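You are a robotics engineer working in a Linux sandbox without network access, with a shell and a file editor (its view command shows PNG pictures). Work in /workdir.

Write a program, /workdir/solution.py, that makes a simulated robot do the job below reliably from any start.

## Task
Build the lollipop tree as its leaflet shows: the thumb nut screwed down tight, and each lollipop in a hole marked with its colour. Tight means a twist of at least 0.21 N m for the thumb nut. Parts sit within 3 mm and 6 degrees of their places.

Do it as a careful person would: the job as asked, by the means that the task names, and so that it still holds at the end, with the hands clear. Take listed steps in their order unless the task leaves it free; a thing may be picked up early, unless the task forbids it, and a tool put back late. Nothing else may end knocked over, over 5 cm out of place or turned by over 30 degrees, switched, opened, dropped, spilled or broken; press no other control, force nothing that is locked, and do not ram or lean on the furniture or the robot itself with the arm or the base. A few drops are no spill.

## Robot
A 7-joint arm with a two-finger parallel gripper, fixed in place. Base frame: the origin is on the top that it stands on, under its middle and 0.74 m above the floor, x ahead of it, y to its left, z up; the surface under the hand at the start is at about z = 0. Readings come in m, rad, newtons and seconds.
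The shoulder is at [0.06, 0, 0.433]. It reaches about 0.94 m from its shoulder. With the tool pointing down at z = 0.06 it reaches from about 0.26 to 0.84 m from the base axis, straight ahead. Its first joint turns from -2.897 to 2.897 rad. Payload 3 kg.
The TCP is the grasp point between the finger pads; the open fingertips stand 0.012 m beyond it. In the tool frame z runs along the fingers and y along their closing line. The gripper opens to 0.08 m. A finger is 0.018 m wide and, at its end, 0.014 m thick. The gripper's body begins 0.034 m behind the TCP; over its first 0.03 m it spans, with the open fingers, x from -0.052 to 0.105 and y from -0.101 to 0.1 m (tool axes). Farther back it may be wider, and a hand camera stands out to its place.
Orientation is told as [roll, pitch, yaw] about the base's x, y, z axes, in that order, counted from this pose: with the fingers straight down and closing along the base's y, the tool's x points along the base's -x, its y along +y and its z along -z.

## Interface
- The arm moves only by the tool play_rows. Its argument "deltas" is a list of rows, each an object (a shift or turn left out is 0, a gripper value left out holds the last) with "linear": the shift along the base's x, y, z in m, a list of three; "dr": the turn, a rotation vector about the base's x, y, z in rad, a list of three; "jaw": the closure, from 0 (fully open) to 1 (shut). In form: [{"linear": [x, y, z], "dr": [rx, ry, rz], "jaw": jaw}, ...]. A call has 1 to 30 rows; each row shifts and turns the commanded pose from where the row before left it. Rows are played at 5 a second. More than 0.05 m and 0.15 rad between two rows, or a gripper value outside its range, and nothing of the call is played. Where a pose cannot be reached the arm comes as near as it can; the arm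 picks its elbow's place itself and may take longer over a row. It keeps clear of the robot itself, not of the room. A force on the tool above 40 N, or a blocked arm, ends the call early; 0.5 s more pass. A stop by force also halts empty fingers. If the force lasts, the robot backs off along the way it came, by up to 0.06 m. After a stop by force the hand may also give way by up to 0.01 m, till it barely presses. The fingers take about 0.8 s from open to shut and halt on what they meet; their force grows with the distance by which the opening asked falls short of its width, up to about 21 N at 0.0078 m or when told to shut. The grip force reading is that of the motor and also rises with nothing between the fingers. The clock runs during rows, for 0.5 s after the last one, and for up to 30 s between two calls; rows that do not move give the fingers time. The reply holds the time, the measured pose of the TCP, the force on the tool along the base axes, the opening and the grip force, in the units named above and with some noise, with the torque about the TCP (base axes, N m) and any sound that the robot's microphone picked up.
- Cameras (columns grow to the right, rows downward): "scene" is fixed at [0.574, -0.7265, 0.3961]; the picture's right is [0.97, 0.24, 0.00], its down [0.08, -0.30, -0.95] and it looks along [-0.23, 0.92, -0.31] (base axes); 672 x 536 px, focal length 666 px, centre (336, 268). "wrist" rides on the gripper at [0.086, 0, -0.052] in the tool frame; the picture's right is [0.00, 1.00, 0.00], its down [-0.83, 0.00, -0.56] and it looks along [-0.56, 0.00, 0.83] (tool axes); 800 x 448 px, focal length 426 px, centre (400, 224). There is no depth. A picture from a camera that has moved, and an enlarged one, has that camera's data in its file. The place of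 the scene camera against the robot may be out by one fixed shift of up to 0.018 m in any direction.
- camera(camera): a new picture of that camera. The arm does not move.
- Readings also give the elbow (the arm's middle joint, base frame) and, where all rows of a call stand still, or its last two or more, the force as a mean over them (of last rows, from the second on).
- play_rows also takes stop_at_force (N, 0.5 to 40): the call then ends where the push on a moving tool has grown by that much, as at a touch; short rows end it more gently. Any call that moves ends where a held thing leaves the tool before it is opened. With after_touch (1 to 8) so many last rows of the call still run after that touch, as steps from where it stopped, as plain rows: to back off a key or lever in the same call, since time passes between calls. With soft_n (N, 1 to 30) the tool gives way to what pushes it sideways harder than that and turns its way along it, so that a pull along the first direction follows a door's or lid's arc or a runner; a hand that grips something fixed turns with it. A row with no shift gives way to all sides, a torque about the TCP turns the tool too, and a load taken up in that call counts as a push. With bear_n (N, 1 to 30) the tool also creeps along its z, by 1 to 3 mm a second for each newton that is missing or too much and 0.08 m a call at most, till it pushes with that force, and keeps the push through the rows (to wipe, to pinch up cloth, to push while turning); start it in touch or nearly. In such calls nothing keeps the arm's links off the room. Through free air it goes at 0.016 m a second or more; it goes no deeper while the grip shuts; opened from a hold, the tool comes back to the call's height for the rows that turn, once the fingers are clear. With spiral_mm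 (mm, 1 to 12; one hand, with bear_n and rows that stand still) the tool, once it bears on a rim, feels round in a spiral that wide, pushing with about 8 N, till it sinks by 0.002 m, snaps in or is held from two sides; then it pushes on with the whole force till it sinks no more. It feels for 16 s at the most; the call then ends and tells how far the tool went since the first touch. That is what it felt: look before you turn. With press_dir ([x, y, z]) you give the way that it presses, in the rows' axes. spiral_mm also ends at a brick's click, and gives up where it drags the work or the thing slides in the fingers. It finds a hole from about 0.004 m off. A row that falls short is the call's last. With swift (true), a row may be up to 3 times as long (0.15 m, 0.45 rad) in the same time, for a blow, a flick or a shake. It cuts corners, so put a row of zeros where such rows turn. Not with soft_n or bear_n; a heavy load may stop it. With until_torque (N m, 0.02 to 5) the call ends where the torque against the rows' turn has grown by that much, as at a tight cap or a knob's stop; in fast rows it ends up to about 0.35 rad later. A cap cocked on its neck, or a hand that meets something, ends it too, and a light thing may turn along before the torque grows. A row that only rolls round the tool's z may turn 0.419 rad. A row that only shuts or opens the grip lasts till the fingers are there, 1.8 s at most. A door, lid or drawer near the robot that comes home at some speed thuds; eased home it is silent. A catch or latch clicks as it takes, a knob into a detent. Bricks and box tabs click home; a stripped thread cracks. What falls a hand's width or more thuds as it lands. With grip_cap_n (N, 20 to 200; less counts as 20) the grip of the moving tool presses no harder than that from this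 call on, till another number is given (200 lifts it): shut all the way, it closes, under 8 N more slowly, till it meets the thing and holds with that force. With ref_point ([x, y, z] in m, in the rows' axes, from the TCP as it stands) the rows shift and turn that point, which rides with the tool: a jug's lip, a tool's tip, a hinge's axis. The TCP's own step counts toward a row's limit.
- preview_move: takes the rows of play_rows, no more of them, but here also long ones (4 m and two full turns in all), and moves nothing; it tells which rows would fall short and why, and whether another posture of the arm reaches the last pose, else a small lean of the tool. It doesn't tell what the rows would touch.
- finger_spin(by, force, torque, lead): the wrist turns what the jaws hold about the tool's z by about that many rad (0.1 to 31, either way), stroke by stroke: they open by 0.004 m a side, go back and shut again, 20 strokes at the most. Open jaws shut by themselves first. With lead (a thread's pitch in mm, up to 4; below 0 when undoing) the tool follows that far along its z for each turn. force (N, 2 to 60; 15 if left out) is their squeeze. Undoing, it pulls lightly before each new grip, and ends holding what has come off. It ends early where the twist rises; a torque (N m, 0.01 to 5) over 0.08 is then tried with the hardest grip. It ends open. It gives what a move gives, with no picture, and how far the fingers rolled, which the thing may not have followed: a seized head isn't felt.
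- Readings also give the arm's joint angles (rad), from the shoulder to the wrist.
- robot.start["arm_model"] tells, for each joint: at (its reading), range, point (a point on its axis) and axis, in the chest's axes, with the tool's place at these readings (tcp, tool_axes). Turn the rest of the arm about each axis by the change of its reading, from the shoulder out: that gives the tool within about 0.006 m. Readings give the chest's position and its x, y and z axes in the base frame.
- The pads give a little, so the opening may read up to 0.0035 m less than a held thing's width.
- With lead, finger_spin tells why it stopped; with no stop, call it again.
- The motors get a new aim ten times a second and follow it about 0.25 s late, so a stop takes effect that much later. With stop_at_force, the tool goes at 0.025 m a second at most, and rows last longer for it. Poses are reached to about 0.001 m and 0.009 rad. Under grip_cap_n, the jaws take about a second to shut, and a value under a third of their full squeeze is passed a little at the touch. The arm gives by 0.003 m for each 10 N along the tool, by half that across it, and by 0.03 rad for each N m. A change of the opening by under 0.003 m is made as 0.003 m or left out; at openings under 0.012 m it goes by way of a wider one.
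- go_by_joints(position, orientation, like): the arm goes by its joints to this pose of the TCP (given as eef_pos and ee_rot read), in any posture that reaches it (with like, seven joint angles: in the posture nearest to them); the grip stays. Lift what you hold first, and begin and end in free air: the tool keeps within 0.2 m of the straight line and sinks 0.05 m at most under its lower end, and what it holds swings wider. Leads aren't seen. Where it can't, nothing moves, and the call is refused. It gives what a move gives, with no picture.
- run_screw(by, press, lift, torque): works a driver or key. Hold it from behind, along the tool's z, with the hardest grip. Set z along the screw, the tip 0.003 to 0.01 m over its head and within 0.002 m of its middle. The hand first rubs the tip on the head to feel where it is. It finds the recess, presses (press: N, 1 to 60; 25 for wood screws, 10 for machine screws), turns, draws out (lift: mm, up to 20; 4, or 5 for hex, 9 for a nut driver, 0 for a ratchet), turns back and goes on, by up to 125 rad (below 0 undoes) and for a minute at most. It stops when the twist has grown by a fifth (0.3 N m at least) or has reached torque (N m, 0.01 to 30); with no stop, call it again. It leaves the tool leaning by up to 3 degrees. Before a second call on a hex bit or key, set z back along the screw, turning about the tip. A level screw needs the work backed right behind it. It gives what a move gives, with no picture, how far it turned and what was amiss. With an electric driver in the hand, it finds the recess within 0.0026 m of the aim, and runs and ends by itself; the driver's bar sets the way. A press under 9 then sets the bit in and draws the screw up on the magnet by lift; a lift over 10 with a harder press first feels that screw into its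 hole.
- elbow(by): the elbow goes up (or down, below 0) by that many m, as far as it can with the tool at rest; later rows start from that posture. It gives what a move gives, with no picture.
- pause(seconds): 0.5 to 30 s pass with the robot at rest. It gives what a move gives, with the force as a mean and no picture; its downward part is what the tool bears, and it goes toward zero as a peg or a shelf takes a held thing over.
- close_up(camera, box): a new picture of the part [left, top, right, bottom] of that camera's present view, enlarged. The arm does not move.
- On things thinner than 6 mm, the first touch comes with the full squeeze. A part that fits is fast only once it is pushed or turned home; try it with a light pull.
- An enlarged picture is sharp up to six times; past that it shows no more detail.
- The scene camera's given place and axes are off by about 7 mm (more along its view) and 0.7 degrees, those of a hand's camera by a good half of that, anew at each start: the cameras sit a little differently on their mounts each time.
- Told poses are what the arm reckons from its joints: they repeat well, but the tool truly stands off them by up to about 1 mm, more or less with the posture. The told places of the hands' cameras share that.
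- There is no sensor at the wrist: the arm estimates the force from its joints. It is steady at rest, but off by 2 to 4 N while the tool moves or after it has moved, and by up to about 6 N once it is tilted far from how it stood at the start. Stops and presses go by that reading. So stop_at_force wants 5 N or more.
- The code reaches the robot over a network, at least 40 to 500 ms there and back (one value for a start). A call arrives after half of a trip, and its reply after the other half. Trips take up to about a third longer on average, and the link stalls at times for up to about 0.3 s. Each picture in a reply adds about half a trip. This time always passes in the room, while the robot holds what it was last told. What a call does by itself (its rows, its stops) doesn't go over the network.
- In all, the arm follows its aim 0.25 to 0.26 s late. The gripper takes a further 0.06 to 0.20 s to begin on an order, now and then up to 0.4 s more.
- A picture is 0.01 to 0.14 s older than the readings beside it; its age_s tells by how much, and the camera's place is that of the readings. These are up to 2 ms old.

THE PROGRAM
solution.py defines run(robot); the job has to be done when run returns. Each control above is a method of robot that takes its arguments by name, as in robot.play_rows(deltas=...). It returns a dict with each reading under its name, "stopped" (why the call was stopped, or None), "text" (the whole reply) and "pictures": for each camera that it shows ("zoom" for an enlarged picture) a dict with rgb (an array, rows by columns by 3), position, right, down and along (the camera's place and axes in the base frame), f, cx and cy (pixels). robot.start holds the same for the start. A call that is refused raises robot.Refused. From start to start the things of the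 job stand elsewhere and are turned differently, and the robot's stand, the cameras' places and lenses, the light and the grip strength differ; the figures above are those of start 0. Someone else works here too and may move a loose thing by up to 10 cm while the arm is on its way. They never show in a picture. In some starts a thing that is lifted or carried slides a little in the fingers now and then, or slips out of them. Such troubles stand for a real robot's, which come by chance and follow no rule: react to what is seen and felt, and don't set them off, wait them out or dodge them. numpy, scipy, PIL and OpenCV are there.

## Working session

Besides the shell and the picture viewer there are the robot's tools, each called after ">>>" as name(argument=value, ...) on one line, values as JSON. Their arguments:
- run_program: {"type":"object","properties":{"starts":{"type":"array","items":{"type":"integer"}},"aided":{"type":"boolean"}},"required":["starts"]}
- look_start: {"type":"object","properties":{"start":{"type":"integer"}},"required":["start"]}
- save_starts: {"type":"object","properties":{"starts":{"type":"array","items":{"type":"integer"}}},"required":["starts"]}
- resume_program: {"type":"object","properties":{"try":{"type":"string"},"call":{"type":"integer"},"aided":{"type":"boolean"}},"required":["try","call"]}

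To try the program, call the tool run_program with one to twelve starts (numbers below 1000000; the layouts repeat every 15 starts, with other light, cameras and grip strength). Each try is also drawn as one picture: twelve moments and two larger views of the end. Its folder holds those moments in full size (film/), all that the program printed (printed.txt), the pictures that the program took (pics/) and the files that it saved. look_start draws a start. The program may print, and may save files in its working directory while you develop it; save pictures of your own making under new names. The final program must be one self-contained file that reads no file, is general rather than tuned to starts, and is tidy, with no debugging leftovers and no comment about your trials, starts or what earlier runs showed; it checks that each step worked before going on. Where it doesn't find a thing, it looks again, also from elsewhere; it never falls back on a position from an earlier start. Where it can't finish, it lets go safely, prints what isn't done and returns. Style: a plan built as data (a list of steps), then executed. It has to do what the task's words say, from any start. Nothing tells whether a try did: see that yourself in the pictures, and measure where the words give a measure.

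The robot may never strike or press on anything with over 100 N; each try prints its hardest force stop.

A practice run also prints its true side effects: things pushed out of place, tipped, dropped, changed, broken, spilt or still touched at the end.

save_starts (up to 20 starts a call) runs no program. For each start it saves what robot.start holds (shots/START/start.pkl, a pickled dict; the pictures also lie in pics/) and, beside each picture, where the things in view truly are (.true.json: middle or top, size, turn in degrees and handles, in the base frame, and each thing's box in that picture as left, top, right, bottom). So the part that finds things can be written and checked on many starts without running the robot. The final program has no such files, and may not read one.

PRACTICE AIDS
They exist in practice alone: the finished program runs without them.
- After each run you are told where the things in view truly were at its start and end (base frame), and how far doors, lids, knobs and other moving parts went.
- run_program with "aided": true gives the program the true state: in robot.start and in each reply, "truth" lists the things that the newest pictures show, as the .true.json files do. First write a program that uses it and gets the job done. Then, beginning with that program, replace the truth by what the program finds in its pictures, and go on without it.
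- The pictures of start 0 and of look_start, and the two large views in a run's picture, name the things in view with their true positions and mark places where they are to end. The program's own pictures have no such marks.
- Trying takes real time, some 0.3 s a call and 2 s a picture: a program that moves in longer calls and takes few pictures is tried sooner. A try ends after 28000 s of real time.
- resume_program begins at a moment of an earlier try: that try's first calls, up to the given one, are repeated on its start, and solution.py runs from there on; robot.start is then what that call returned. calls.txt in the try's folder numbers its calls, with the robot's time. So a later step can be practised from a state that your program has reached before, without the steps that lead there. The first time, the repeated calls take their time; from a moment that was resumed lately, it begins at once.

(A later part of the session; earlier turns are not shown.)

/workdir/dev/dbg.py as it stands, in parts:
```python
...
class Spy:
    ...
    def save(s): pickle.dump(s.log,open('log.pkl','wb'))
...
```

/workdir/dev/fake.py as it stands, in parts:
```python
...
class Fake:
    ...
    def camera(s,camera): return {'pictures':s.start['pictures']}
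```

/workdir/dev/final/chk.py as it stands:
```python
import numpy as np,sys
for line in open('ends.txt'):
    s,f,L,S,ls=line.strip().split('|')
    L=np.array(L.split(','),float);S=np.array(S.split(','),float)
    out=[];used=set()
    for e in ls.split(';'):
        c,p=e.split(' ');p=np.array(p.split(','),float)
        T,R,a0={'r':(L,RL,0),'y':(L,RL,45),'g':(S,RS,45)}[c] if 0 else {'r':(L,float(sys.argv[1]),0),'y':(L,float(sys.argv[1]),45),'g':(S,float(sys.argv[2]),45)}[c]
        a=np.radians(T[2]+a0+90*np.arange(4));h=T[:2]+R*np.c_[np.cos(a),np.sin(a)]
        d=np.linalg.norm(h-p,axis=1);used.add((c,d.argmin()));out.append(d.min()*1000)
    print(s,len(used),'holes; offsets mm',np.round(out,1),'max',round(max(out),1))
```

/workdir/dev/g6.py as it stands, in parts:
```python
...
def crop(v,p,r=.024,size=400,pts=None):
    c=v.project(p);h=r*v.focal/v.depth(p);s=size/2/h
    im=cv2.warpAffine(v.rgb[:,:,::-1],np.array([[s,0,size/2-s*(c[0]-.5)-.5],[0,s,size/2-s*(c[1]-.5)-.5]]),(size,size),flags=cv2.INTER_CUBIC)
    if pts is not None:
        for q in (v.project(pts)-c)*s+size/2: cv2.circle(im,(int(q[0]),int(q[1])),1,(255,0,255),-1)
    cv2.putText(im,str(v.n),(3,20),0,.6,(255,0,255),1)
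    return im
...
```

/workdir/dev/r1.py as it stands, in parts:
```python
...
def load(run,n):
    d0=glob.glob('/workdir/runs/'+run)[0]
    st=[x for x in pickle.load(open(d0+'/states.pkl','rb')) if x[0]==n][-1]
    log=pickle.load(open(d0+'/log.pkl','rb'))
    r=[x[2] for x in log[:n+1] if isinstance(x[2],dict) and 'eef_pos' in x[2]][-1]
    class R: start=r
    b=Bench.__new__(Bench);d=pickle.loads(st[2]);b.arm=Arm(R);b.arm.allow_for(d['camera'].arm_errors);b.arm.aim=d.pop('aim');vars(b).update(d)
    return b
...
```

View /workdir/dev/t.png

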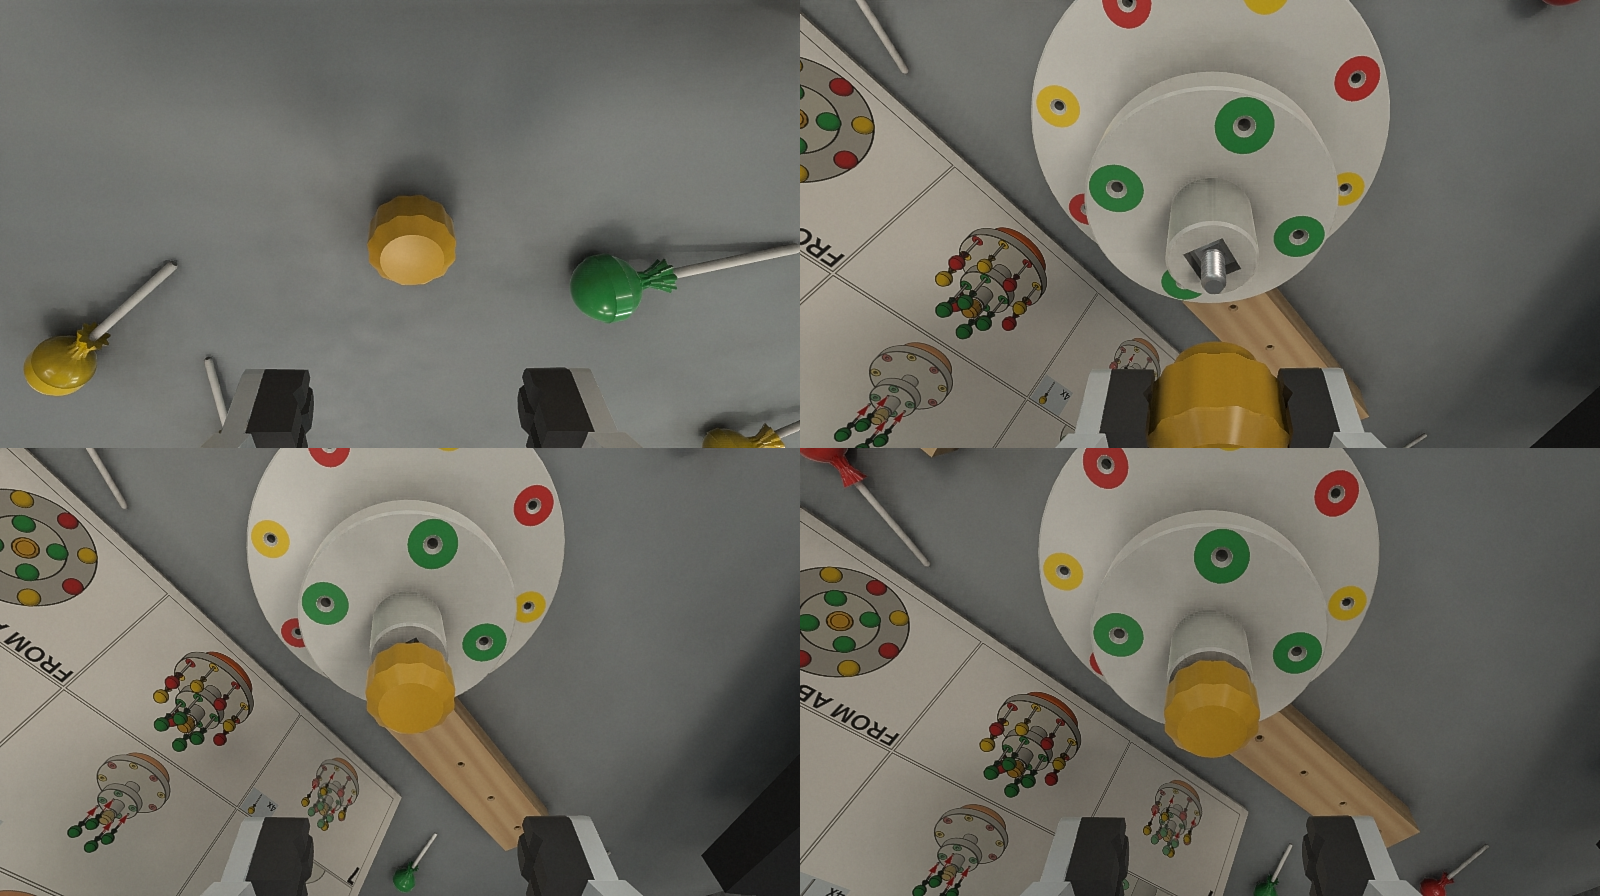

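```bash
cd /workdir/dev/final; cat > ends.txt <<'E'
191|f|0.329,-0.332,-169|0.329,-0.332,-78|r 0.343,-0.41;y 0.395,-0.376;r 0.251,-0.348;y 0.286,-0.399;r 0.405,-0.315;y 0.267,-0.29;r 0.313,-0.259;y 0.372,-0.269;g 0.352,-0.299;g 0.307,-0.364;g 0.362,-0.355;g 0.298,-0.312
192|f|0.368,-0.222,175|0.369,-0.222,85|r 0.29,-0.216;y 0.418,-0.284;r 0.361,-0.302;y 0.318,-0.16;r 0.378,-0.144;y 0.307,-0.271;r 0.446,-0.228;y 0.429,-0.173;g 0.394,-0.254;g 0.346,-0.192;g 0.339,-0.249;g 0.4,-0.196
193|f|0.464,0.026,-137|0.464,0.026,133|r 0.408,-0.03;y 0.543,0.023;r 0.522,0.078;y 0.461,-0.054;r 0.411,0.082;y 0.467,0.105;r 0.518,-0.032;y 0.389,0.028;g 0.428,0.028;g 0.504,0.025;g 0.467,0.066;g 0.461,-0.011
194|f|0.453,0.098,152|0.452,0.098,-28|r 0.387,0.133;y 0.38,0.073;r 0.417,0.027;y 0.476,0.023;r 0.523,0.06;y 0.528,0.12;r 0.491,0.167;y 0.431,0.174;g 0.466,0.06;g 0.488,0.108;g 0.443,0.136;g 0.415,0.087
195|f|0.372,0.183,-151|0.373,0.182,119|r 0.442,0.219;y 0.393,0.259;r 0.41,0.115;y 0.444,0.161;r 0.335,0.252;y 0.351,0.11;r 0.303,0.145;y 0.297,0.205;g 0.384,0.221;g 0.362,0.144;g 0.411,0.17;g 0.336,0.193
196|f|0.281,-0.324,-173|0.281,-0.324,-83|r 0.356,-0.312;y 0.33,-0.262;r 0.203,-0.333;y 0.222,-0.278;r 0.271,-0.249;y 0.342,-0.371;r 0.289,-0.402;y 0.236,-0.385;g 0.303,-0.295;g 0.256,-0.356;g 0.248,-0.301;g 0.313,-0.349
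197|f|0.303,-0.283,-106|0.303,-0.283,164|r 0.28,-0.358;y 0.371,-0.247;r 0.228,-0.263;y 0.236,-0.319;r 0.327,-0.208;y 0.266,-0.212;r 0.378,-0.306;y 0.341,-0.353;g 0.321,-0.316;g 0.335,-0.263;g 0.285,-0.249;g 0.268,-0.3
198|f|0.437,-0.159,-55|0.437,-0.16,-54|r 0.499,-0.115;y 0.449,-0.081;r 0.481,-0.222;y 0.513,-0.172;r 0.391,-0.094;y 0.426,-0.235;r 0.371,-0.205;y 0.36,-0.148;g 0.433,-0.199;g 0.476,-0.165;g 0.402,-0.155;g 0.445,-0.124
199|f|0.437,-0.028,135|0.437,-0.028,-135|r 0.383,-0.084;y 0.437,0.049;r 0.494,0.026;y 0.516,-0.03;r 0.382,0.029;y 0.362,-0.028;r 0.494,-0.084;y 0.438,-0.108;g 0.476,-0.03;g 0.438,0.008;g 0.437,-0.066;g 0.401,-0.029
200|f|0.452,0.004,-142|0.453,0.004,-142|r 0.403,0.067;y 0.374,0.013;r 0.499,-0.058;y 0.444,-0.074;r 0.515,0.053;y 0.528,-0.008;r 0.39,-0.042;y 0.462,0.079;g 0.455,0.044;g 0.417,0.009;g 0.45,-0.033;g 0.492,0.001
201|f|0.337,-0.337,178|0.337,-0.337,88|r 0.342,-0.259;y 0.28,-0.392;r 0.332,-0.415;y 0.285,-0.281;r 0.416,-0.341;y 0.396,-0.284;r 0.261,-0.336;y 0.388,-0.395;g 0.364,-0.368;g 0.31,-0.307;g 0.309,-0.363;g 0.367,-0.311
202|f|0.417,0.137,137|0.418,0.137,-133|r 0.472,0.194;y 0.497,0.14;r 0.36,0.191;y 0.416,0.215;r 0.363,0.078;y 0.422,0.06;r 0.477,0.084;y 0.341,0.135;g 0.421,0.1;g 0.456,0.136;g 0.378,0.136;g 0.419,0.175
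E
python3 chk.py 0.077 0.038; cd /workdir; python3 - <<'E'
from PIL import Image
import glob
ds=sorted(glob.glob('runs/06[89]_start*'))
im=Image.new('RGB',(1280,750))
for k,d in enumerate(ds):
    f=Image.open(d+'/film.png').convert('RGB')
    im.paste(f.crop((800,670,1120,920)),(320*(k%4),250*(k//4)))
im.save('dev/t.png')
E
cmp solution.py dev/good_066.py && cmp solution.py runs/069_start202/solution.py && echo same
```

```text
191 12 holes; offsets mm [2.5 2.4 2.7 3.2 2.3 2.1 2.9 0.8 2.6 1.3 2.6 1.1] max 3.2
192 12 holes; offsets mm [1.5 3.1 3.3 3.1 3.5 2.1 1.5 2.1 2.9 1.7 2.7 2.5] max 3.5
193 12 holes; offsets mm [3.5 2.1 1.8 3.1 0.6 2.1 2.2 2.1 2.1 2.  2.6 1.9] max 3.5
194 12 holes; offsets mm [2.3 2.6 3.  1.4 2.7 1.5 2.1 2.4 3.3 1.2 2.7 0.7] max 3.3
195 12 holes; offsets mm [3.  2.  0.9 2.2 1.7 1.  1.8 1.3 2.5 1.6 2.1 0.7] max 3.0
196 12 holes; offsets mm [3.  2.1 1.6 2.2 1.6 0.5 2.1 2.4 1.7 2.6 3.1 2.6] max 3.1
197 12 holes; offsets mm [2.  1.5 1.6 1.4 2.9 3.7 2.  2.7 0.5 2.  0.9 2.3] max 3.7
198 12 holes; offsets mm [1.1 2.6 0.2 0.4 2.7 2.4 3.5 2.6 2.4 1.7 2.7 2.6] max 3.5
199 12 holes; offsets mm [1.6 0.  2.6 2.8 2.6 2.  3.  3.2 2.2 2.2 0.  2.2] max 3.2
200 12 holes; offsets mm [2.8 1.6 1.4 2.1 2.8 2.7 1.9 1.6 3.5 1.8 1.8 2.1] max 3.5
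201 12 holes; offsets mm [2.5 2.6 2.5 0.6 2.4 2.7 1.9 2.3 3.4 2.5 0.2 2.2] max 3.4
202 12 holes; offsets mm [2.6 3.1 1.6 2.  3.1 2.3 3.7 1.2 1.9 2.3 2.  2.3] max 3.7
same
```

View /workdir/dev/t.png

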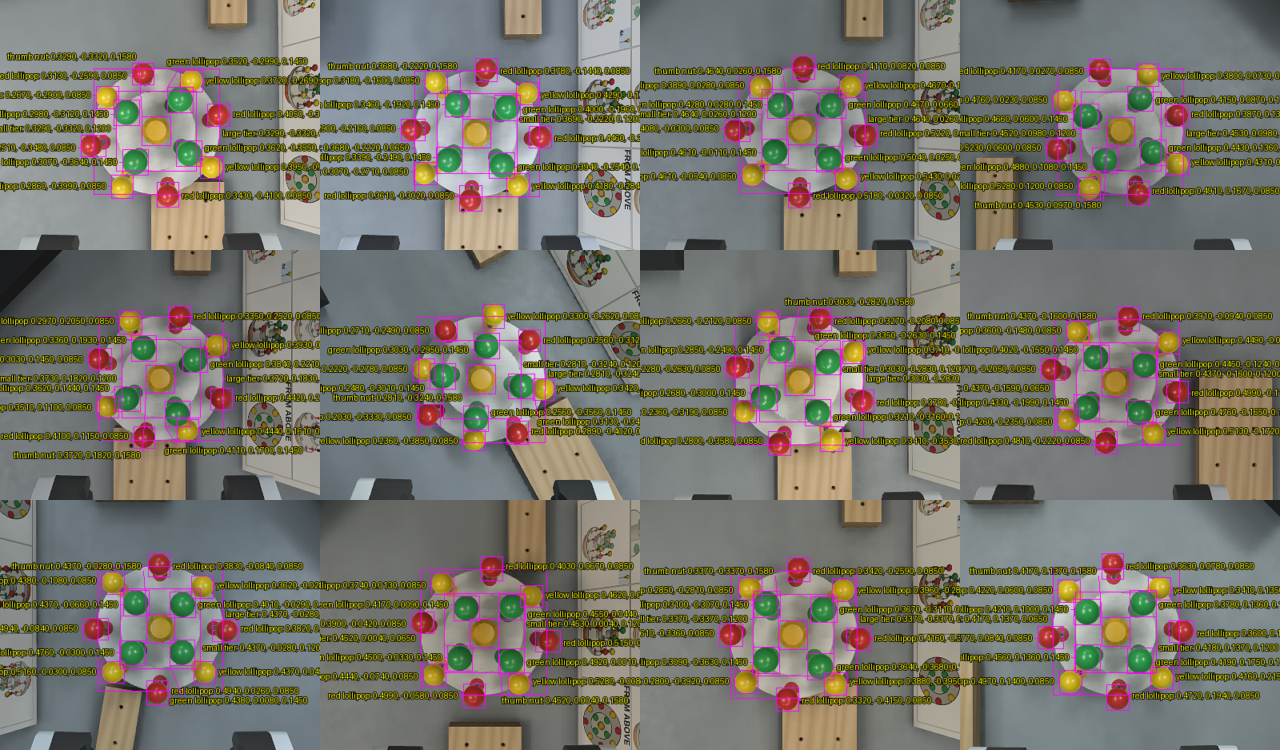

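```bash
cd /workdir/dev; python3 - <<'E'
import pickle,glob,os
n=0
for f in sorted(glob.glob('/workdir/runs/*/log.pkl'),reverse=True):
    d=os.path.dirname(f);p=d+'/printed.txt' if not os.path.exists(d+'/trace.txt') else d+'/trace.txt'
    if 'The tree is built' not in open(p).read(): continue
    if not os.path.exists(d+'/pics'): continue
    log=pickle.load(open(f,'rb'))
    if 'truth' not in log[0][2]: 
        n+=1
        if n>70: break
        continue
    r=[r for _,_,r in log if isinstance(r,dict) and r.get('truth')][-1]
    print(d);[print(t) for t in r['truth'][:5]];break
print(n)
E
python3 - <<'E'
import json,glob
f=glob.glob('/workdir/shots/0/pics/*wrist.true.json')[0];print(json.load(open(f))['things'][:2])
E
```

```text
/workdir/runs/037_start74
{'name': 'lollipop tree foot', 'centre': [0.354, 0.098, 0.079], 'size': [0.132, 0.132, 0.158], 'yaw': -25.0, 'tilt': 0, 'foot_top_z': [0.0, 0.158]}
{'name': 'large tier', 'centre': [0.498, 0.265, 0.03], 'size': [0.18, 0.18, 0.06], 'yaw': -145.0, 'tilt': 0, 'foot_top_z': [0.0, 0.06]}
{'name': 'small tier', 'centre': [0.222, -0.05, 0.025], 'size': [0.1, 0.1, 0.05], 'yaw': 20.0, 'tilt': 0, 'foot_top_z': [0.0, 0.05]}
{'name': 'red lollipop', 'centre': [0.562, 0.464, 0.009], 'size': [0.027, 0.027, 0.094], 'yaw': 58.0, 'tilt': 82, 'foot_top_z': [-0.014, 0.032]}
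{'name': 'yellow lollipop', 'centre': [0.795, 0.243, 0.008], 'size': [0.027, 0.027, 0.094], 'yaw': 46.0, 'tilt': 82, 'foot_top_z': [-0.014, 0.031]}
42
[{'name': 'lollipop tree foot', 'centre': [0.272, 0.173, 0.079], 'size': [0.132, 0.132, 0.158], 'yaw': -45.0, 'tilt': 0, 'foot_top_z': [0.0, 0.158], 'box': [60, 0, 306, 82]}, {'name': 'large tier', 'centre': [0.064, 0.315, 0.03], 'size': [0.18, 0.18, 0.06], 'yaw': -45.0, 'tilt': 0, 'foot_top_z': [0.0, 0.06]}]
```

```bash
cd /workdir/dev; python3 - <<'E'
import pickle,glob,os
from collections import Counter
C=Counter();n=0
for f in sorted(glob.glob('/workdir/runs/0[0-3]*/log.pkl'),reverse=True):
    d=os.path.dirname(f);p=d+'/printed.txt' if not os.path.exists(d+'/trace.txt') else d+'/trace.txt'
    if 'The tree is built' not in open(p).read(): continue
    log=pickle.load(open(f,'rb'))
    rs=[r for _,_,r in log if isinstance(r,dict) and r.get('truth')]
    if not rs: continue
    best=max(rs[::-1][:6],key=lambda r:sum('lollipop'==t['name'].split()[-1] and t['centre'][2]>0.08 for t in r['truth']))
    ts=[t['tilt'] for t in best['truth'] if 'lollipop'==t['name'].split()[-1] and t['centre'][2]>0.08]
    C.update(ts);n+=1
print(n,sorted(C.items()))
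E
```

```text
7 [(82, 4), (83, 1)]
```

```bash
cd /workdir; tail -1 runs/069_start197/calls.txt runs/069_start202/calls.txt 2>/dev/null || (tail -n1 runs/069_start197/calls.txt; tail -n1 runs/069_start202/calls.txt); cat > solution.py <<'E'
def run(robot):
    reply = robot.camera(camera="wrist")
    for t in reply["truth"]:
        print(t["name"], t["centre"], "yaw", t["yaw"], "tilt", t["tilt"])
E
```

```text
531 1374.5 s camera
597 1229.9 s camera
```

>>> resume_program(try="069_start197", call=532, aided=true)

```text
refused: call: 1 to 531 in that try
```

>>> resume_program(try="069_start202", call=597, aided=true)

```text
start 202: the program ran to its end; ended at 1230 s after 1 calls; force stops 0; side effects: none; picture: runs/070_start202/film.png
truly, at the start (base frame, m): lollipop tree foot middle [0.395, 0.091, 0.079], turned 52.0 degrees; large tier middle [0.609, 0.202, 0.03], turned -132.0 degrees; red lollipop middle [0.289, -0.335, 0.008], turned -74.0 degrees; yellow lollipop middle [0.647, -0.047, 0.008], turned -68.0 degrees; red lollipop middle [0.259, -0.075, 0.008], turned -143.0 degrees; yellow lollipop middle [0.181, -0.155, 0.008], turned -119.0 degrees; red lollipop middle [0.593, -0.088, 0.008], turned -162.0 degrees; yellow lollipop middle [0.487, -0.105, 0.008], turned 57.0 degrees; red lollipop middle [0.833, 0.225, 0.008], turned -7.0 degrees; yellow lollipop middle [0.442, -0.027, 0.008], turned -75.0 degrees; green lollipop middle [0.08, -0.218, 0.008], turned 36.0 degrees; green lollipop middle [0.432, -0.227, 0.009], turned -105.0 degrees; green lollipop middle [0.402, -0.104, 0.008], turned 3.0 degrees; green lollipop middle [0.524, -0.061, 0.008], turned 4.0 degrees; thumb nut middle [0.317, -0.42, 0.013],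 turned 65.0 degrees; lollipop tree leaflet middle [0.671, -0.204, 0.133], turned -135.0 degrees
truly, at the end (base frame, m): lollipop tree foot middle [0.417, 0.137, 0.079], turned 47.0 degrees; large tier middle [0.417, 0.137, 0.065], turned 137.0 degrees; small tier middle [0.418, 0.137, 0.12], turned -133.0 degrees; red lollipop middle [0.472, 0.194, 0.085], turned 7.0 degrees; yellow lollipop middle [0.497, 0.14, 0.085], turned 0.0 degrees; red lollipop middle [0.36, 0.191, 0.085], turned 127.0 degrees; yellow lollipop middle [0.416, 0.215, 0.085], turned 120.0 degrees; red lollipop middle [0.363, 0.078, 0.085], turned 150.0 degrees; yellow lollipop middle [0.422, 0.06, 0.085], turned -120.0 degrees; red lollipop middle [0.477, 0.084, 0.085], turned 0.0 degrees; yellow lollipop middle [0.341, 0.135, 0.085], turned 172.0 degrees; green lollipop middle [0.421, 0.1, 0.145], turned -45.0 degrees; green lollipop middle [0.456, 0.136, 0.145], turned -156.0 degrees; green lollipop middle [0.378, 0.136, 0.145], turned -14.0 degrees; green lollipop middle [0.419, 0.175, 0.145], turned 22.0 degrees; thumb nut middle [0.417, 0.137, 0.158], turned -63.0 degrees
lollipop tree foot [0.417, 0.137, 0.079] yaw 47.0 tilt 0
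large tier [0.417, 0.137, 0.065] yaw 137.0 tilt 0
small tier [0.418, 0.137, 0.12] yaw -133.0 tilt 0
red lollipop [0.472, 0.194, 0.085] yaw 7.0 tilt 4
yellow lollipop [0.497, 0.14, 0.085] yaw 0.0 tilt 4
red lollipop [0.36, 0.191, 0.085] yaw 127.0 tilt 4
yellow lollipop [0.416, 0.215, 0.085] yaw 120.0 tilt 4
red lollipop [0.363, 0.078, 0.085] yaw 150.0 tilt 4
yellow lollipop [0.422, 0.06, 0.085] yaw -120.0 tilt 1
red lollipop [0.477, 0.084, 0.085] yaw 0.0 tilt 4
yellow lollipop [0.341, 0.135, 0.085] yaw 172.0 tilt 3
green lollipop [0.421, 0.1, 0.145] yaw -45.0 tilt 3
green lollipop [0.456, 0.136, 0.145] yaw -156.0 tilt 3
green lollipop [0.378, 0.136, 0.145] yaw -14.0 tilt 3
green lollipop [0.419, 0.175, 0.145] yaw 22.0 tilt 4
thumb nut [0.417, 0.137, 0.158] yaw -63.0 tilt 0
```

```bash
cd /workdir; cp dev/good_066.py solution.py; cmp solution.py runs/069_start202/solution.py && echo restored
```

```text
restored
```

>>> run_program(starts=[203,204,205,206,207,208])

```text
start 203: the program ran to its end; ended at 1148 s after 522 calls; force stops 0; side effects: none; picture: runs/071_start203/film.png
truly, at the start (base frame, m): lollipop tree foot middle [0.408, -0.03, 0.079], turned -49.0 degrees; large tier middle [0.257, 0.131, 0.03], turned -58.0 degrees; small tier middle [0.483, -0.198, 0.025], turned 135.0 degrees; red lollipop middle [0.525, 0.054, 0.008], turned 112.0 degrees; yellow lollipop middle [0.151, 0.36, 0.008], turned 96.0 degrees; red lollipop middle [0.332, -0.173, 0.008], turned -117.0 degrees; yellow lollipop middle [0.523, 0.107, 0.008], turned -7.0 degrees; red lollipop middle [0.394, 0.412, 0.008], turned 154.0 degrees; yellow lollipop middle [0.829, -0.08, 0.008], turned 1.0 degrees; red lollipop middle [0.208, 0.307, 0.008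], turned 75.0 degrees; yellow lollipop middle [0.693, -0.003, 0.008], turned 35.0 degrees; green lollipop middle [0.615, 0.048, 0.008], turned 92.0 degrees; green lollipop middle [0.763, -0.244, 0.009], turned -127.0 degrees; green lollipop middle [0.557, -0.141, 0.009], turned -62.0 degrees; green lollipop middle [0.478, 0.184, 0.009], turned 40.0 degrees; thumb nut middle [0.548, -0.367, 0.013], turned 77.0 degrees
truly, at the end (base frame, m): lollipop tree foot middle [0.408, -0.031, 0.079], turned -50.0 degrees; large tier middle [0.408, -0.031, 0.065], turned -50.0 degrees; small tier middle [0.408, -0.031, 0.12], turned 129.0 degrees; red lollipop middle [0.359, 0.025, 0.085], turned 112.0 degrees; yellow lollipop middle [0.484, -0.039, 0.085], turned -6.0 degrees; red lollipop middle [0.346, -0.082, 0.085], turned -104.0 degrees; yellow lollipop middle [0.403, -0.109, 0.085], turned -90.0 degrees; red lollipop middle [0.469, 0.019, 0.085], turned 30.0 degrees; yellow lollipop middle [0.33, -0.022, 0.085], turned -142.0 degrees; red lollipop middle [0.456, -0.09, 0.085], turned -37.0 degrees; yellow lollipop middle [0.416, 0.043, 0.085], turned 39.0 degrees; green lollipop middle [0.448, -0.034, 0.145], turned -30.0 degrees; green lollipop middle [0.407, -0.07, 0.145], turned -45.0 degrees; green lollipop middle [0.412, 0.007, 0.145], turned -118.0 degrees; green lollipop middle [0.373, -0.026, 0.145], turned -57.0 degrees; thumb nut middle [0.408, -0.031, 0.158], turned 133.0 degrees
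room round the foot: the green lollipop is not where it was; looking again
The tree is built.

start 204: the program ran to its end; ended at 1280 s after 611 calls; force stops 0; side effects: none; picture: runs/071_start204/film.png
truly, at the start (base frame, m): lollipop tree foot middle [0.303, -0.22, 0.079], turned 82.0 degrees; large tier middle [0.25, -0.03, 0.03], turned -91.0 degrees; small tier middle [0.113, -0.38, 0.025], turned 77.0 degrees; red lollipop middle [0.363, -0.65, 0.008], turned -84.0 degrees; yellow lollipop middle [0.476, 0.135, 0.008], turned 55.0 degrees; red lollipop middle [0.491, -0.396, 0.009], turned -50.0 degrees; yellow lollipop middle [0.479, -0.22, 0.008], turned -36.0 degrees; red lollipop middle [0.094, -0.248, 0.008], turned -175.0 degrees; yellow lollipop middle [0.198, -0.185, 0.008], turned -107.0 degrees; red lollipop middle [0.35, 0.12, 0.009], turned -136.0 degrees; yellow lollipop middle [0.412, -0.323, 0.008], turned -95.0 degrees; green lollipop middle [0.492, -0.451, 0.047], turned -25.0 degrees; green lollipop middle [0.224, -0.585, 0.009], turned -95.0 degrees; green lollipop middle [0.241, -0.332, 0.008], turned -48.0 degrees; green lollipop middle [0.408, -0.264, 0.008], turned -70.0 degrees; thumb nut middle [0.098, -0.524, 0.013], turned -156.0 degrees
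truly, at the end (base frame, m): lollipop tree foot middle [0.344, -0.262, 0.079], turned 81.0 degrees; large tier middle [0.344, -0.262, 0.065], turned 171.0 degrees; small tier middle [0.344, -0.262, 0.12], turned 81.0 degrees; red lollipop middle [0.422, -0.276, 0.085], turned -29.0 degrees; yellow lollipop middle [0.389, -0.324, 0.085], turned -67.0 degrees; red lollipop middle [0.358, -0.185, 0.085], turned -136.0 degrees; yellow lollipop middle [0.406, -0.214, 0.085], turned 60.0 degrees; red lollipop middle [0.269, -0.25, 0.085], turned -157.0 degrees; yellow lollipop middle [0.284, -0.306, 0.085], turned -158.0 degrees; red lollipop middle [0.332, -0.341, 0.085], turned 88.0 degrees; yellow lollipop middle [0.298, -0.198, 0.085], turned 120.0 degrees; green lollipop middle [0.367, -0.291, 0.145], turned -113.0 degrees; green lollipop middle [0.376, -0.243, 0.145], turned 15.0 degrees; green lollipop middle [0.323, -0.232, 0.145], turned -105.0 degrees; green lollipop middle [0.316, -0.285, 0.145], turned -76.0 degrees; thumb nut middle [0.344, -0.262, 0.158], turned 24.0 degrees
room round the foot: there is no way to get there; looking again
room round the foot: the red lollipop is not where it was; looking again
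red lollipop 3 in its hole: the red lollipop is not where it was; looking again
The tree is built.

start 205: the program ran to its end; ended at 1523 s after 603 calls; force stops 0; side effects: none; picture: runs/071_start205/film.png
truly, at the start (base frame, m): lollipop tree foot middle [0.421, 0.016, 0.079], turned -48.0 degrees; large tier middle [0.234, 0.145, 0.03], turned -40.0 degrees; small tier middle [0.265, -0.109, 0.025], turned 34.0 degrees; red lollipop middle [0.705, -0.033, 0.008], turned -49.0 degrees; yellow lollipop middle [0.155, 0.302, 0.008], turned -112.0 degrees; red lollipop middle [0.431, -0.321, 0.008], turned -53.0 degrees; yellow lollipop middle [0.795, -0.073, 0.008], turned -176.0 degrees; red lollipop middle [0.495, -0.1, 0.008], turned -56.0 degrees; yellow lollipop middle [0.747, -0.118, 0.008], turned -138.0 degrees; red lollipop middle [0.268, 0.404, 0.008], turned 163.0 degrees; yellow lollipop middle [0.736, -0.274, 0.008], turned 34.0 degrees; green lollipop middle [0.543, -0.267, 0.009], turned -60.0 degrees; green lollipop middle [0.488, 0.154, 0.009], turned 146.0 degrees; green lollipop middle [0.442, -0.204, 0.009], turned -120.0 degrees; green lollipop middle [0.551, 0.074, 0.009], turned -122.0 degrees; thumb nut middle [0.636, 0.045, 0.013], turned 34.0 degrees
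truly, at the end (base frame, m): lollipop tree foot middle [0.44, 0.016, 0.079], turned -48.0 degrees; large tier middle [0.44, 0.016, 0.065], turned -138.0 degrees; small tier middle [0.44, 0.016, 0.12], turned 42.0 degrees; red lollipop middle [0.5, 0.068, 0.085], turned 30.0 degrees; yellow lollipop middle [0.362, 0.022, 0.085], turned 179.0 degrees; red lollipop middle [0.389, 0.076, 0.085], turned 120.0 degrees; yellow lollipop middle [0.517, 0.012, 0.085], turned -7.0 degrees; red lollipop middle [0.382, -0.038, 0.085], turned -134.0 degrees; yellow lollipop middle [0.435, -0.062, 0.085], turned -98.0 degrees; red lollipop middle [0.494, -0.042, 0.085], turned -53.0 degrees; yellow lollipop middle [0.445, 0.096, 0.085], turned 60.0 degrees; green lollipop middle [0.444, 0.056, 0.145], turned 46.0 degrees; green lollipop middle [0.481, 0.014, 0.145], turned -8.0 degrees; green lollipop middle [0.437, -0.024, 0.145], turned 73.0 degrees; green lollipop middle [0.404, 0.017, 0.145], turned -178.0 degrees; thumb nut middle [0.44, 0.016, 0.158], turned 82.0 degrees
room round the foot: the green lollipop is not where it was; looking again
room round the foot: the green lollipop is not where it was; looking again
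The tree is built.

start 206: the program ran to its end; ended at 1279 s after 629 calls; force stops 0; side effects: none; picture: runs/071_start206/film.png
truly, at the start (base frame, m): lollipop tree foot middle [0.289, -0.264, 0.079], turned -79.0 degrees; large tier middle [0.293, -0.036, 0.03], turned -80.0 degrees; small tier middle [0.114, -0.422, 0.025], turned -131.0 degrees; red lollipop middle [0.133, -0.582, 0.009], turned 141.0 degrees; yellow lollipop middle [0.527, 0.096, 0.008], turned 128.0 degrees; red lollipop middle [0.267, -0.397, 0.008], turned -86.0 degrees; yellow lollipop middle [0.535, -0.543, 0.008], turned -72.0 degrees; red lollipop middle [0.412, -0.27, 0.008], turned -18.0 degrees; yellow lollipop middle [0.465, -0.403, 0.008], turned -56.0 degrees; red lollipop middle [0.547, -0.004, 0.008], turned -49.0 degrees; yellow lollipop middle [0.245, -0.475, 0.008], turned -114.0 degrees; green lollipop middle [0.255, -0.668, 0.008], turned -130.0 degrees; green lollipop middle [0.317, -0.504, 0.031], turned -70.0 degrees; green lollipop middle [0.435, -0.63, 0.009], turned 46.0 degrees; green lollipop middle [0.467, -0.24, 0.009], turned 106.0 degrees; thumb nut middle [0.108, -0.307, 0.013], turned -142.0 degrees
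truly, at the end (base frame, m): lollipop tree foot middle [0.328, -0.333, 0.079], turned -79.0 degrees; large tier middle [0.328, -0.333, 0.065], turned -168.0 degrees; small tier middle [0.328, -0.333, 0.12], turned -79.0 degrees; red lollipop middle [0.312, -0.258, 0.085], turned -125.0 degrees; yellow lollipop middle [0.394, -0.377, 0.085], turned -59.0 degrees; red lollipop middle [0.252, -0.351, 0.085], turned -164.0 degrees; yellow lollipop middle [0.286, -0.4, 0.085], turned -128.0 degrees; red lollipop middle [0.342, -0.407, 0.085], turned 104.0 degrees; yellow lollipop middle [0.264, -0.292, 0.085], turned 180.0 degrees; red lollipop middle [0.406, -0.316, 0.085], turned 53.0 degrees; yellow lollipop middle [0.372, -0.267, 0.085], turned 30.0 degrees; green lollipop middle [0.351, -0.303, 0.145], turned 0.0 degrees; green lollipop middle [0.309, -0.364, 0.145], turned -138.0 degrees; green lollipop middle [0.359, -0.354, 0.145], turned -53.0 degrees; green lollipop middle [0.298, -0.314, 0.145], turned -23.0 degrees; thumb nut middle [0.328, -0.333, 0.158], turned -143.0 degrees
room round the foot: the red lollipop is not where it was; looking again
green lollipop 3 in its hole: the green lollipop is not where it was; looking again
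The tree is built.

start 207: the program ran to its end; ended at 1447 s after 674 calls; force stops 1, the hardest at 40 N; side effects: none; picture: runs/071_start207/film.png
truly, at the start (base frame, m): lollipop tree foot middle [0.292, -0.161, 0.079], turned -95.0 degrees; large tier middle [0.247, 0.035, 0.03], turned -94.0 degrees; small tier middle [0.112, -0.295, 0.025], turned 31.0 degrees; red lollipop middle [0.188, -0.542, 0.008], turned -92.0 degrees; yellow lollipop middle [0.491, 0.063, 0.008], turned 152.0 degrees; red lollipop middle [0.27, -0.307, 0.008], turned -31.0 degrees; yellow lollipop middle [0.491, -0.314, 0.008], turned -29.0 degrees; red lollipop middle [0.452, -0.083, 0.008], turned 144.0 degrees; yellow lollipop middle [0.425, -0.288, 0.008], turned -105.0 degrees; red lollipop middle [0.486, -0.184, 0.008], turned -66.0 degrees; yellow lollipop middle [0.449, -0.337, 0.008], turned 29.0 degrees; green lollipop middle [0.169, -0.431, 0.008], turned -165.0 degrees; green lollipop middle [0.477, -0.13, 0.008], turned 19.0 degrees; green lollipop middle [0.41, -0.179, 0.008], turned 37.0 degrees; green lollipop middle [0.383, 0.217, 0.009], turned -142.0 degrees; thumb nut middle [0.482, -0.472, 0.013], turned -169.0 degrees
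truly, at the end (base frame, m): lollipop tree foot middle [0.365, -0.218, 0.079], turned -93.0 degrees; large tier middle [0.365, -0.218, 0.065], turned 178.0 degrees; small tier middle [0.365, -0.218, 0.12], turned 87.0 degrees; red lollipop middle [0.444, -0.223, 0.085], turned -22.0 degrees; yellow lollipop middle [0.418, -0.277, 0.085], turned -53.0 degrees; red lollipop middle [0.361, -0.297, 0.085], turned -113.0 degrees; yellow lollipop middle [0.423, -0.164, 0.085], turned -157.0 degrees; red lollipop middle [0.369, -0.138, 0.085], turned 60.0 degrees; yellow lollipop middle [0.313, -0.159, 0.085], turned 119.0 degrees; red lollipop middle [0.286, -0.214, 0.085], turned -149.0 degrees; yellow lollipop middle [0.307, -0.27, 0.085], turned 127.0 degrees; green lollipop middle [0.392, -0.248, 0.145], turned -45.0 degrees; green lollipop middle [0.339, -0.187, 0.145], turned 68.0 degrees; green lollipop middle [0.396, -0.193, 0.145], turned -22.0 degrees; green lollipop middle [0.337, -0.245, 0.145], turned -99.0 degrees; thumb nut middle [0.365, -0.218, 0.158], turned -158.0 degrees
the foot within reach: the foot is not where it was; looking again
room round the foot: the yellow lollipop is not where it was; looking again
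room round the foot: the yellow lollipop is not where it was; looking again
The tree is built.

start 208: the program ran to its end; ended at 1306 s after 577 calls; force stops 0; side effects: none; picture: runs/071_start208/film.png
truly, at the start (base frame, m): lollipop tree foot middle [0.414, 0.032, 0.079], turned -45.0 degrees; large tier middle [0.251, 0.139, 0.03], turned -43.0 degrees; small tier middle [0.585, -0.312, 0.025], turned 66.0 degrees; red lollipop middle [0.585, 0.059, 0.008], turned -46.0 degrees; yellow lollipop middle [0.438, 0.249, 0.008], turned 8.0 degrees; red lollipop middle [0.775, -0.012, 0.008], turned -17.0 degrees; yellow lollipop middle [0.528, 0.135, 0.008], turned 58.0 degrees; red lollipop middle [0.208, 0.413, 0.008], turned -152.0 degrees; yellow lollipop middle [0.655, -0.221, 0.008], turned 68.0 degrees; red lollipop middle [0.336, 0.387, 0.008], turned 93.0 degrees; yellow lollipop middle [0.476, -0.114, 0.008], turned 26.0 degrees; green lollipop middle [0.513, -0.088, 0.008], turned -109.0 degrees; green lollipop middle [0.469, -0.267, 0.009], turned 15.0 degrees; green lollipop middle [0.37, -0.146, 0.008], turned 88.0 degrees; green lollipop middle [0.47, 0.173, 0.008], turned -15.0 degrees; thumb nut middle [0.237, -0.157, 0.013], turned -157.0 degrees
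truly, at the end (base frame, m): lollipop tree foot middle [0.448, 0.011, 0.079], turned -60.0 degrees; large tier middle [0.448, 0.012, 0.065], turned -150.0 degrees; small tier middle [0.448, 0.012, 0.12], turned 120.0 degrees; red lollipop middle [0.38, -0.029, 0.085], turned -120.0 degrees; yellow lollipop middle [0.524, -0.008, 0.085], turned -22.0 degrees; red lollipop middle [0.517, 0.051, 0.085], turned 15.0 degrees; yellow lollipop middle [0.427, -0.064, 0.085], turned -142.0 degrees; red lollipop middle [0.41, 0.08, 0.085], turned 60.0 degrees; yellow lollipop middle [0.467, 0.089, 0.085], turned 64.0 degrees; red lollipop middle [0.488, -0.057, 0.085], turned -98.0 degrees; yellow lollipop middle [0.373, 0.031, 0.085], turned 143.0 degrees; green lollipop middle [0.409, 0.023, 0.145], turned 120.0 degrees; green lollipop middle [0.486, 0.001, 0.145], turned 146.0 degrees; green lollipop middle [0.46, 0.05, 0.145], turned 42.0 degrees; green lollipop middle [0.437, -0.027, 0.145], turned 86.0 degrees; thumb nut middle [0.448, 0.011, 0.158], turned 142.0 degrees
room round the foot: the green lollipop is not where it was; looking again
green lollipop 4 in its hole: the green lollipop is not where it was; looking again
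The tree is built.
```

```bash
cd /workdir; cmp solution.py dev/good_066.py && echo same; ls -d runs/071_*; grep -n -i -E "finger_spin|stop" runs/071_start207/calls.txt | head -60; echo; cat runs/071_start207/printed.txt | head -60
```

```text
same
runs/071_start203
runs/071_start204
runs/071_start205
runs/071_start206
runs/071_start207
runs/071_start208
320:320 711.0 s finger_spin
324:324 773.7 s finger_spin
328:328 810.9 s finger_spin
332:332 831.7 s finger_spin
336:336 847.8 s finger_spin
340:340 854.8 s finger_spin
344:344 870.5 s finger_spin

the foot within reach: the foot is not where it was; looking again
room round the foot: the yellow lollipop is not where it was; looking again
room round the foot: the yellow lollipop is not where it was; looking again
The tree is built.
```

```bash
cd /workdir; ls runs/071_start207; ls runs/071_start207/film; head -5 runs/071_start207/calls.txt; wc -l runs/071_start207/calls.txt
```

```text
calls.txt
film
film.png
pics
printed.txt
solution.py
00_0s.png
01_35s.png
02_95s.png
03_139s.png
04_215s.png
05_315s.png
06_434s.png
07_609s.png
08_919s.png
09_1077s.png
10_1262s.png
11_1447s.png
1 6.9 s play_rows
2 7.8 s play_rows
3 9.9 s go_by_joints
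4 11.9 s go_by_joints
5 12.1 s camera
673 runs/071_start207/calls.txt
```

View /workdir/runs/071_start207/film.png

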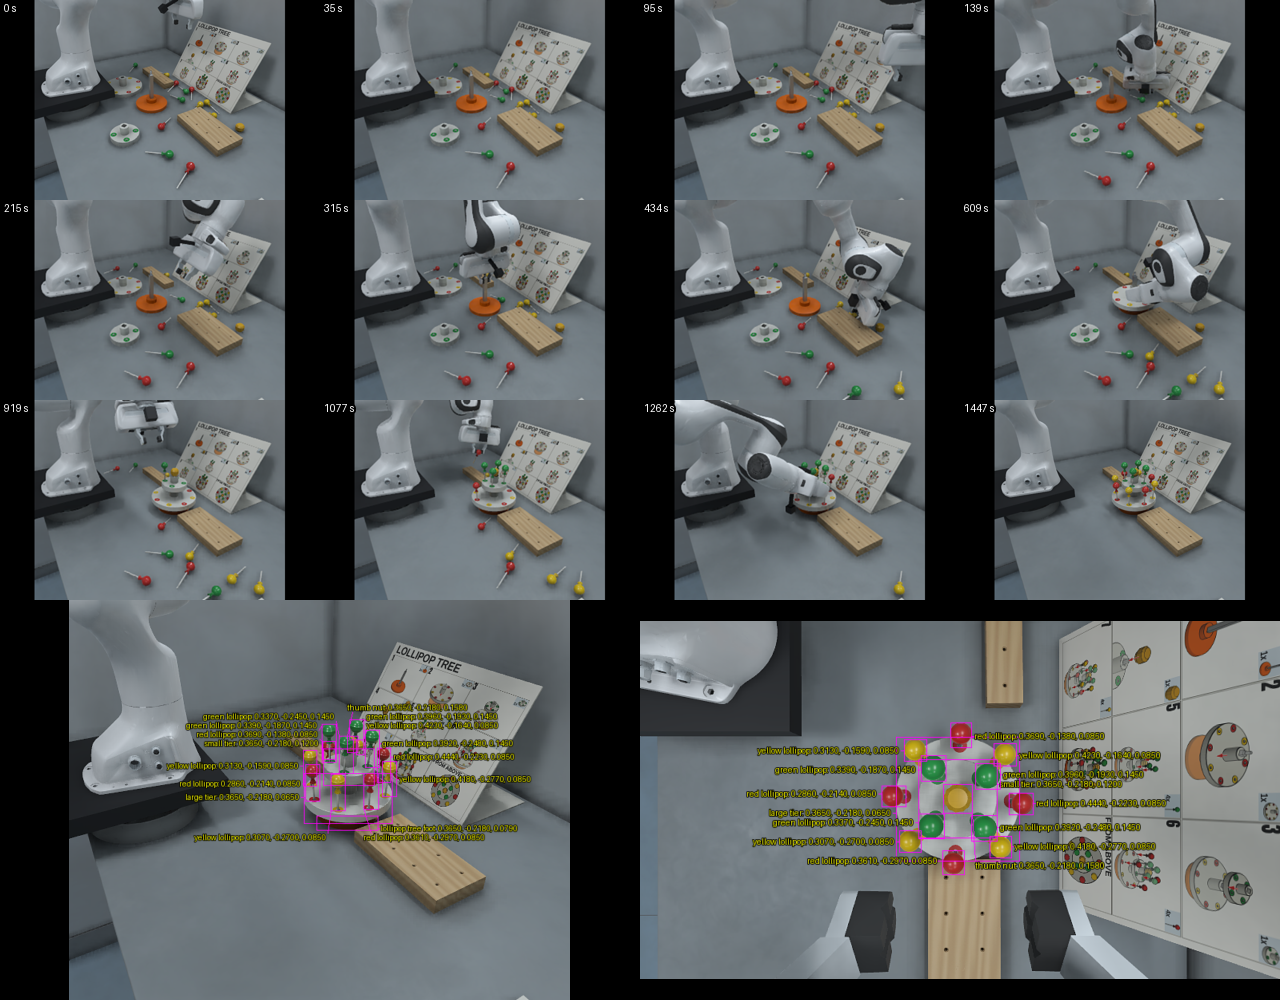

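```bash
cd /workdir; sed -n 312,356p runs/071_start207/calls.txt; echo; for s in 203 204 205 206 208; do echo == $s; grep finger_spin runs/071_start$s/calls.txt | tr '\n' ';'; echo; cat runs/071_start$s/printed.txt; done; grep -n "finger_spin" -B25 -A35 solution.py | sed -n 1,140p
```

```text
312 648.4 s play_rows
313 650.8 s go_by_joints
314 652.0 s go_by_joints
315 652.1 s camera
316 653.8 s play_rows
317 656.0 s play_rows
318 656.9 s play_rows
319 657.7 s play_rows
320 711.0 s finger_spin
321 712.3 s play_rows
322 716.1 s play_rows
323 720.0 s play_rows
324 773.7 s finger_spin
325 775.0 s play_rows
326 778.9 s play_rows
327 782.7 s play_rows
328 810.9 s finger_spin
329 812.3 s play_rows
330 815.3 s play_rows
331 818.4 s play_rows
332 831.7 s finger_spin
333 833.1 s play_rows
334 833.9 s play_rows
335 834.7 s play_rows
336 847.8 s finger_spin
337 849.1 s play_rows
338 850.0 s play_rows
339 850.8 s play_rows
340 854.8 s finger_spin
341 855.9 s play_rows
342 856.7 s play_rows
343 857.6 s play_rows
344 870.5 s finger_spin
345 871.8 s play_rows
346 873.3 s play_rows
347 873.4 s camera
348 878.1 s play_rows
349 881.4 s go_by_joints
350 883.4 s go_by_joints
351 885.6 s go_by_joints
352 887.2 s go_by_joints
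353 887.4 s camera
354 890.9 s play_rows
355 891.9 s play_rows
356 893.5 s play_rows

== 203
178 400.1 s finger_spin;182 463.5 s finger_spin;186 500.8 s finger_spin;190 521.5 s finger_spin;194 537.5 s finger_spin;198 553.4 s finger_spin;202 569.5 s finger_spin;
room round the foot: the green lollipop is not where it was; looking again
The tree is built.
== 204
232 514.7 s finger_spin;236 575.2 s finger_spin;240 611.8 s finger_spin;244 632.7 s finger_spin;248 649.6 s finger_spin;252 666.4 s finger_spin;256 683.5 s finger_spin;
room round the foot: there is no way to get there; looking again
room round the foot: the red lollipop is not where it was; looking again
red lollipop 3 in its hole: the red lollipop is not where it was; looking again
The tree is built.
== 205
236 621.2 s finger_spin;240 686.8 s finger_spin;244 726.5 s finger_spin;248 749.1 s finger_spin;252 766.2 s finger_spin;256 783.8 s finger_spin;260 801.4 s finger_spin;
room round the foot: the green lollipop is not where it was; looking again
room round the foot: the green lollipop is not where it was; looking again
The tree is built.
== 206
200 484.8 s finger_spin;204 548.7 s finger_spin;208 586.1 s finger_spin;212 606.7 s finger_spin;216 623.1 s finger_spin;220 640.1 s finger_spin;224 656.0 s finger_spin;
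room round the foot: the red lollipop is not where it was; looking again
green lollipop 3 in its hole: the green lollipop is not where it was; looking again
The tree is built.
== 208
197 471.0 s finger_spin;201 536.1 s finger_spin;205 574.9 s finger_spin;209 595.7 s finger_spin;213 611.9 s finger_spin;217 628.1 s finger_spin;221 644.6 s finger_spin;
room round the foot: the green lollipop is not where it was; looking again
green lollipop 4 in its hole: the green lollipop is not where it was; looking again
The tree is built.
2544-    return 3 * np.maximum(0, np.abs(wrap(wrist - (JOINT_LOW[6] + JOINT_HIGH[6] - STROKE) / 2)) - 0.4)
2545-
2546-
2547-def set_nut_on_stud(bench, pick, seat):
2548-    take(bench, pick)
2549-    visit = carry(bench, fittings(bench, bench.room(), [seat], bench.holds.only(bench.held), spins(10), wound_wrist))
2550-    axis = bench.follow_tree(bench.find("small tier"), bench.picture()).place
2551-    place, axes = tool_poses(at_height(axis, NUT_SEAT), seat.axes, bench.held.place, bench.held.axes)
2552-    come_in(bench, visit.loaded, place, axes, short=STUD_TOP + 0.006 - NUT_SEAT)
2553-    if press_down(bench, place, 0.002, 6) > THREAD_LENGTH + 0.003:
2554-        feel_for_post(bench)
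2555-    offset = bench.arm.place - place
2556-    if abs(offset[2] - THREAD_LENGTH) > 0.003 or norm(offset[:2]) > 0.0025:
2557-        raise Trouble("the nut did not settle on the stud")
2558-    bench.held = None
2559-    bench.things.append(replace(seat, place=at_height(axis, NUT_SEAT)))
2560-    return visit
2561-
2562-
2563-def twist_nut(arm, wound_back, by, force, torque):
2564-    """Turns the nut in strokes from a pose of the hand, and returns the reason why the turning stopped, if any."""
2565-    wound = (turn_between(arm.aim[1], wound_back)[2] + 0.8) % (2 * np.pi) - 0.8
2566-    for axes in (rz(-wound / 2) @ wound_back, wound_back):
2567-        arm.move(arm.aim[0], axes)
2568-    try:
2569:        reply = arm.call("finger_spin", by=by, force=force, torque=torque, lead=THREAD_PITCH_MM)
2570-    finally:
2571-        arm.aim = arm.place, arm.axes
2572-        arm.grip(nut_holds().gaps[1])
2573-    if reply["finger_gap"] < EMPTY_GAP:
2574-        raise Trouble("the nut is not between the fingers")
2575-    return reply["stopped"] or ""
2576-
2577-
2578-def spin_nut(bench):
2579-    """Runs the nut down, tightens it with the hardest grip, and tells whether it then withstands a twist."""
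2580-    twist = partial(twist_nut, bench.arm, bench.arm.aim[1])
2581-    seated = any("torque" in twist(6 * STROKE, 15, SEATING_TWIST) for _ in range(6))
2582-    for torque in TIGHTENING_TWISTS:
2583-        if not twist(STROKE / 2, 60, torque):  # a stroke that ends with no stop has slipped
2584-            break
2585-    tight = any("torque" in twist(STROKE / 2, 60, torque) for torque in PROVING_TWISTS)
2586-    bench.way_out = bench.arm.place + np.array([0 * UP, 0.06 * UP])
2587-    withdraw(bench)
2588-    return seated and tight
2589-
2590-
2591-def check_nut_seated(bench):
2592-    """Finds the tree under the hand, which may have turned with the nut, and measures the nut's height."""
2593-    view, tier, nut = bench.picture(), bench.find("large tier"), bench.find("nut")
2594-    guesses = [Tier(tier.name, at_height(bench.arm.place, tier.kind.seat), rz(tier.yaw - turn))
2595-               for turn in rad(np.arange(0, 90, 3))]
2596-    bench.move_tree(tier, max(guesses, key=lambda guess: support(guess, view, reach=0.004)[0]))
2597-    for name in TIERS:
2598-        bench.follow_tree(bench.find(name), view)
2599-    nut.place = at_height(nut.place, NUT_SEAT)
2600-    if bench.look_again(nut, view, (2,), WIDE).place[2] > NUT_SEAT + 0.0025:
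2601-        raise Trouble("the nut did not come down to its seat")
2602-
2603-
2604-def screw_nut(bench):
```

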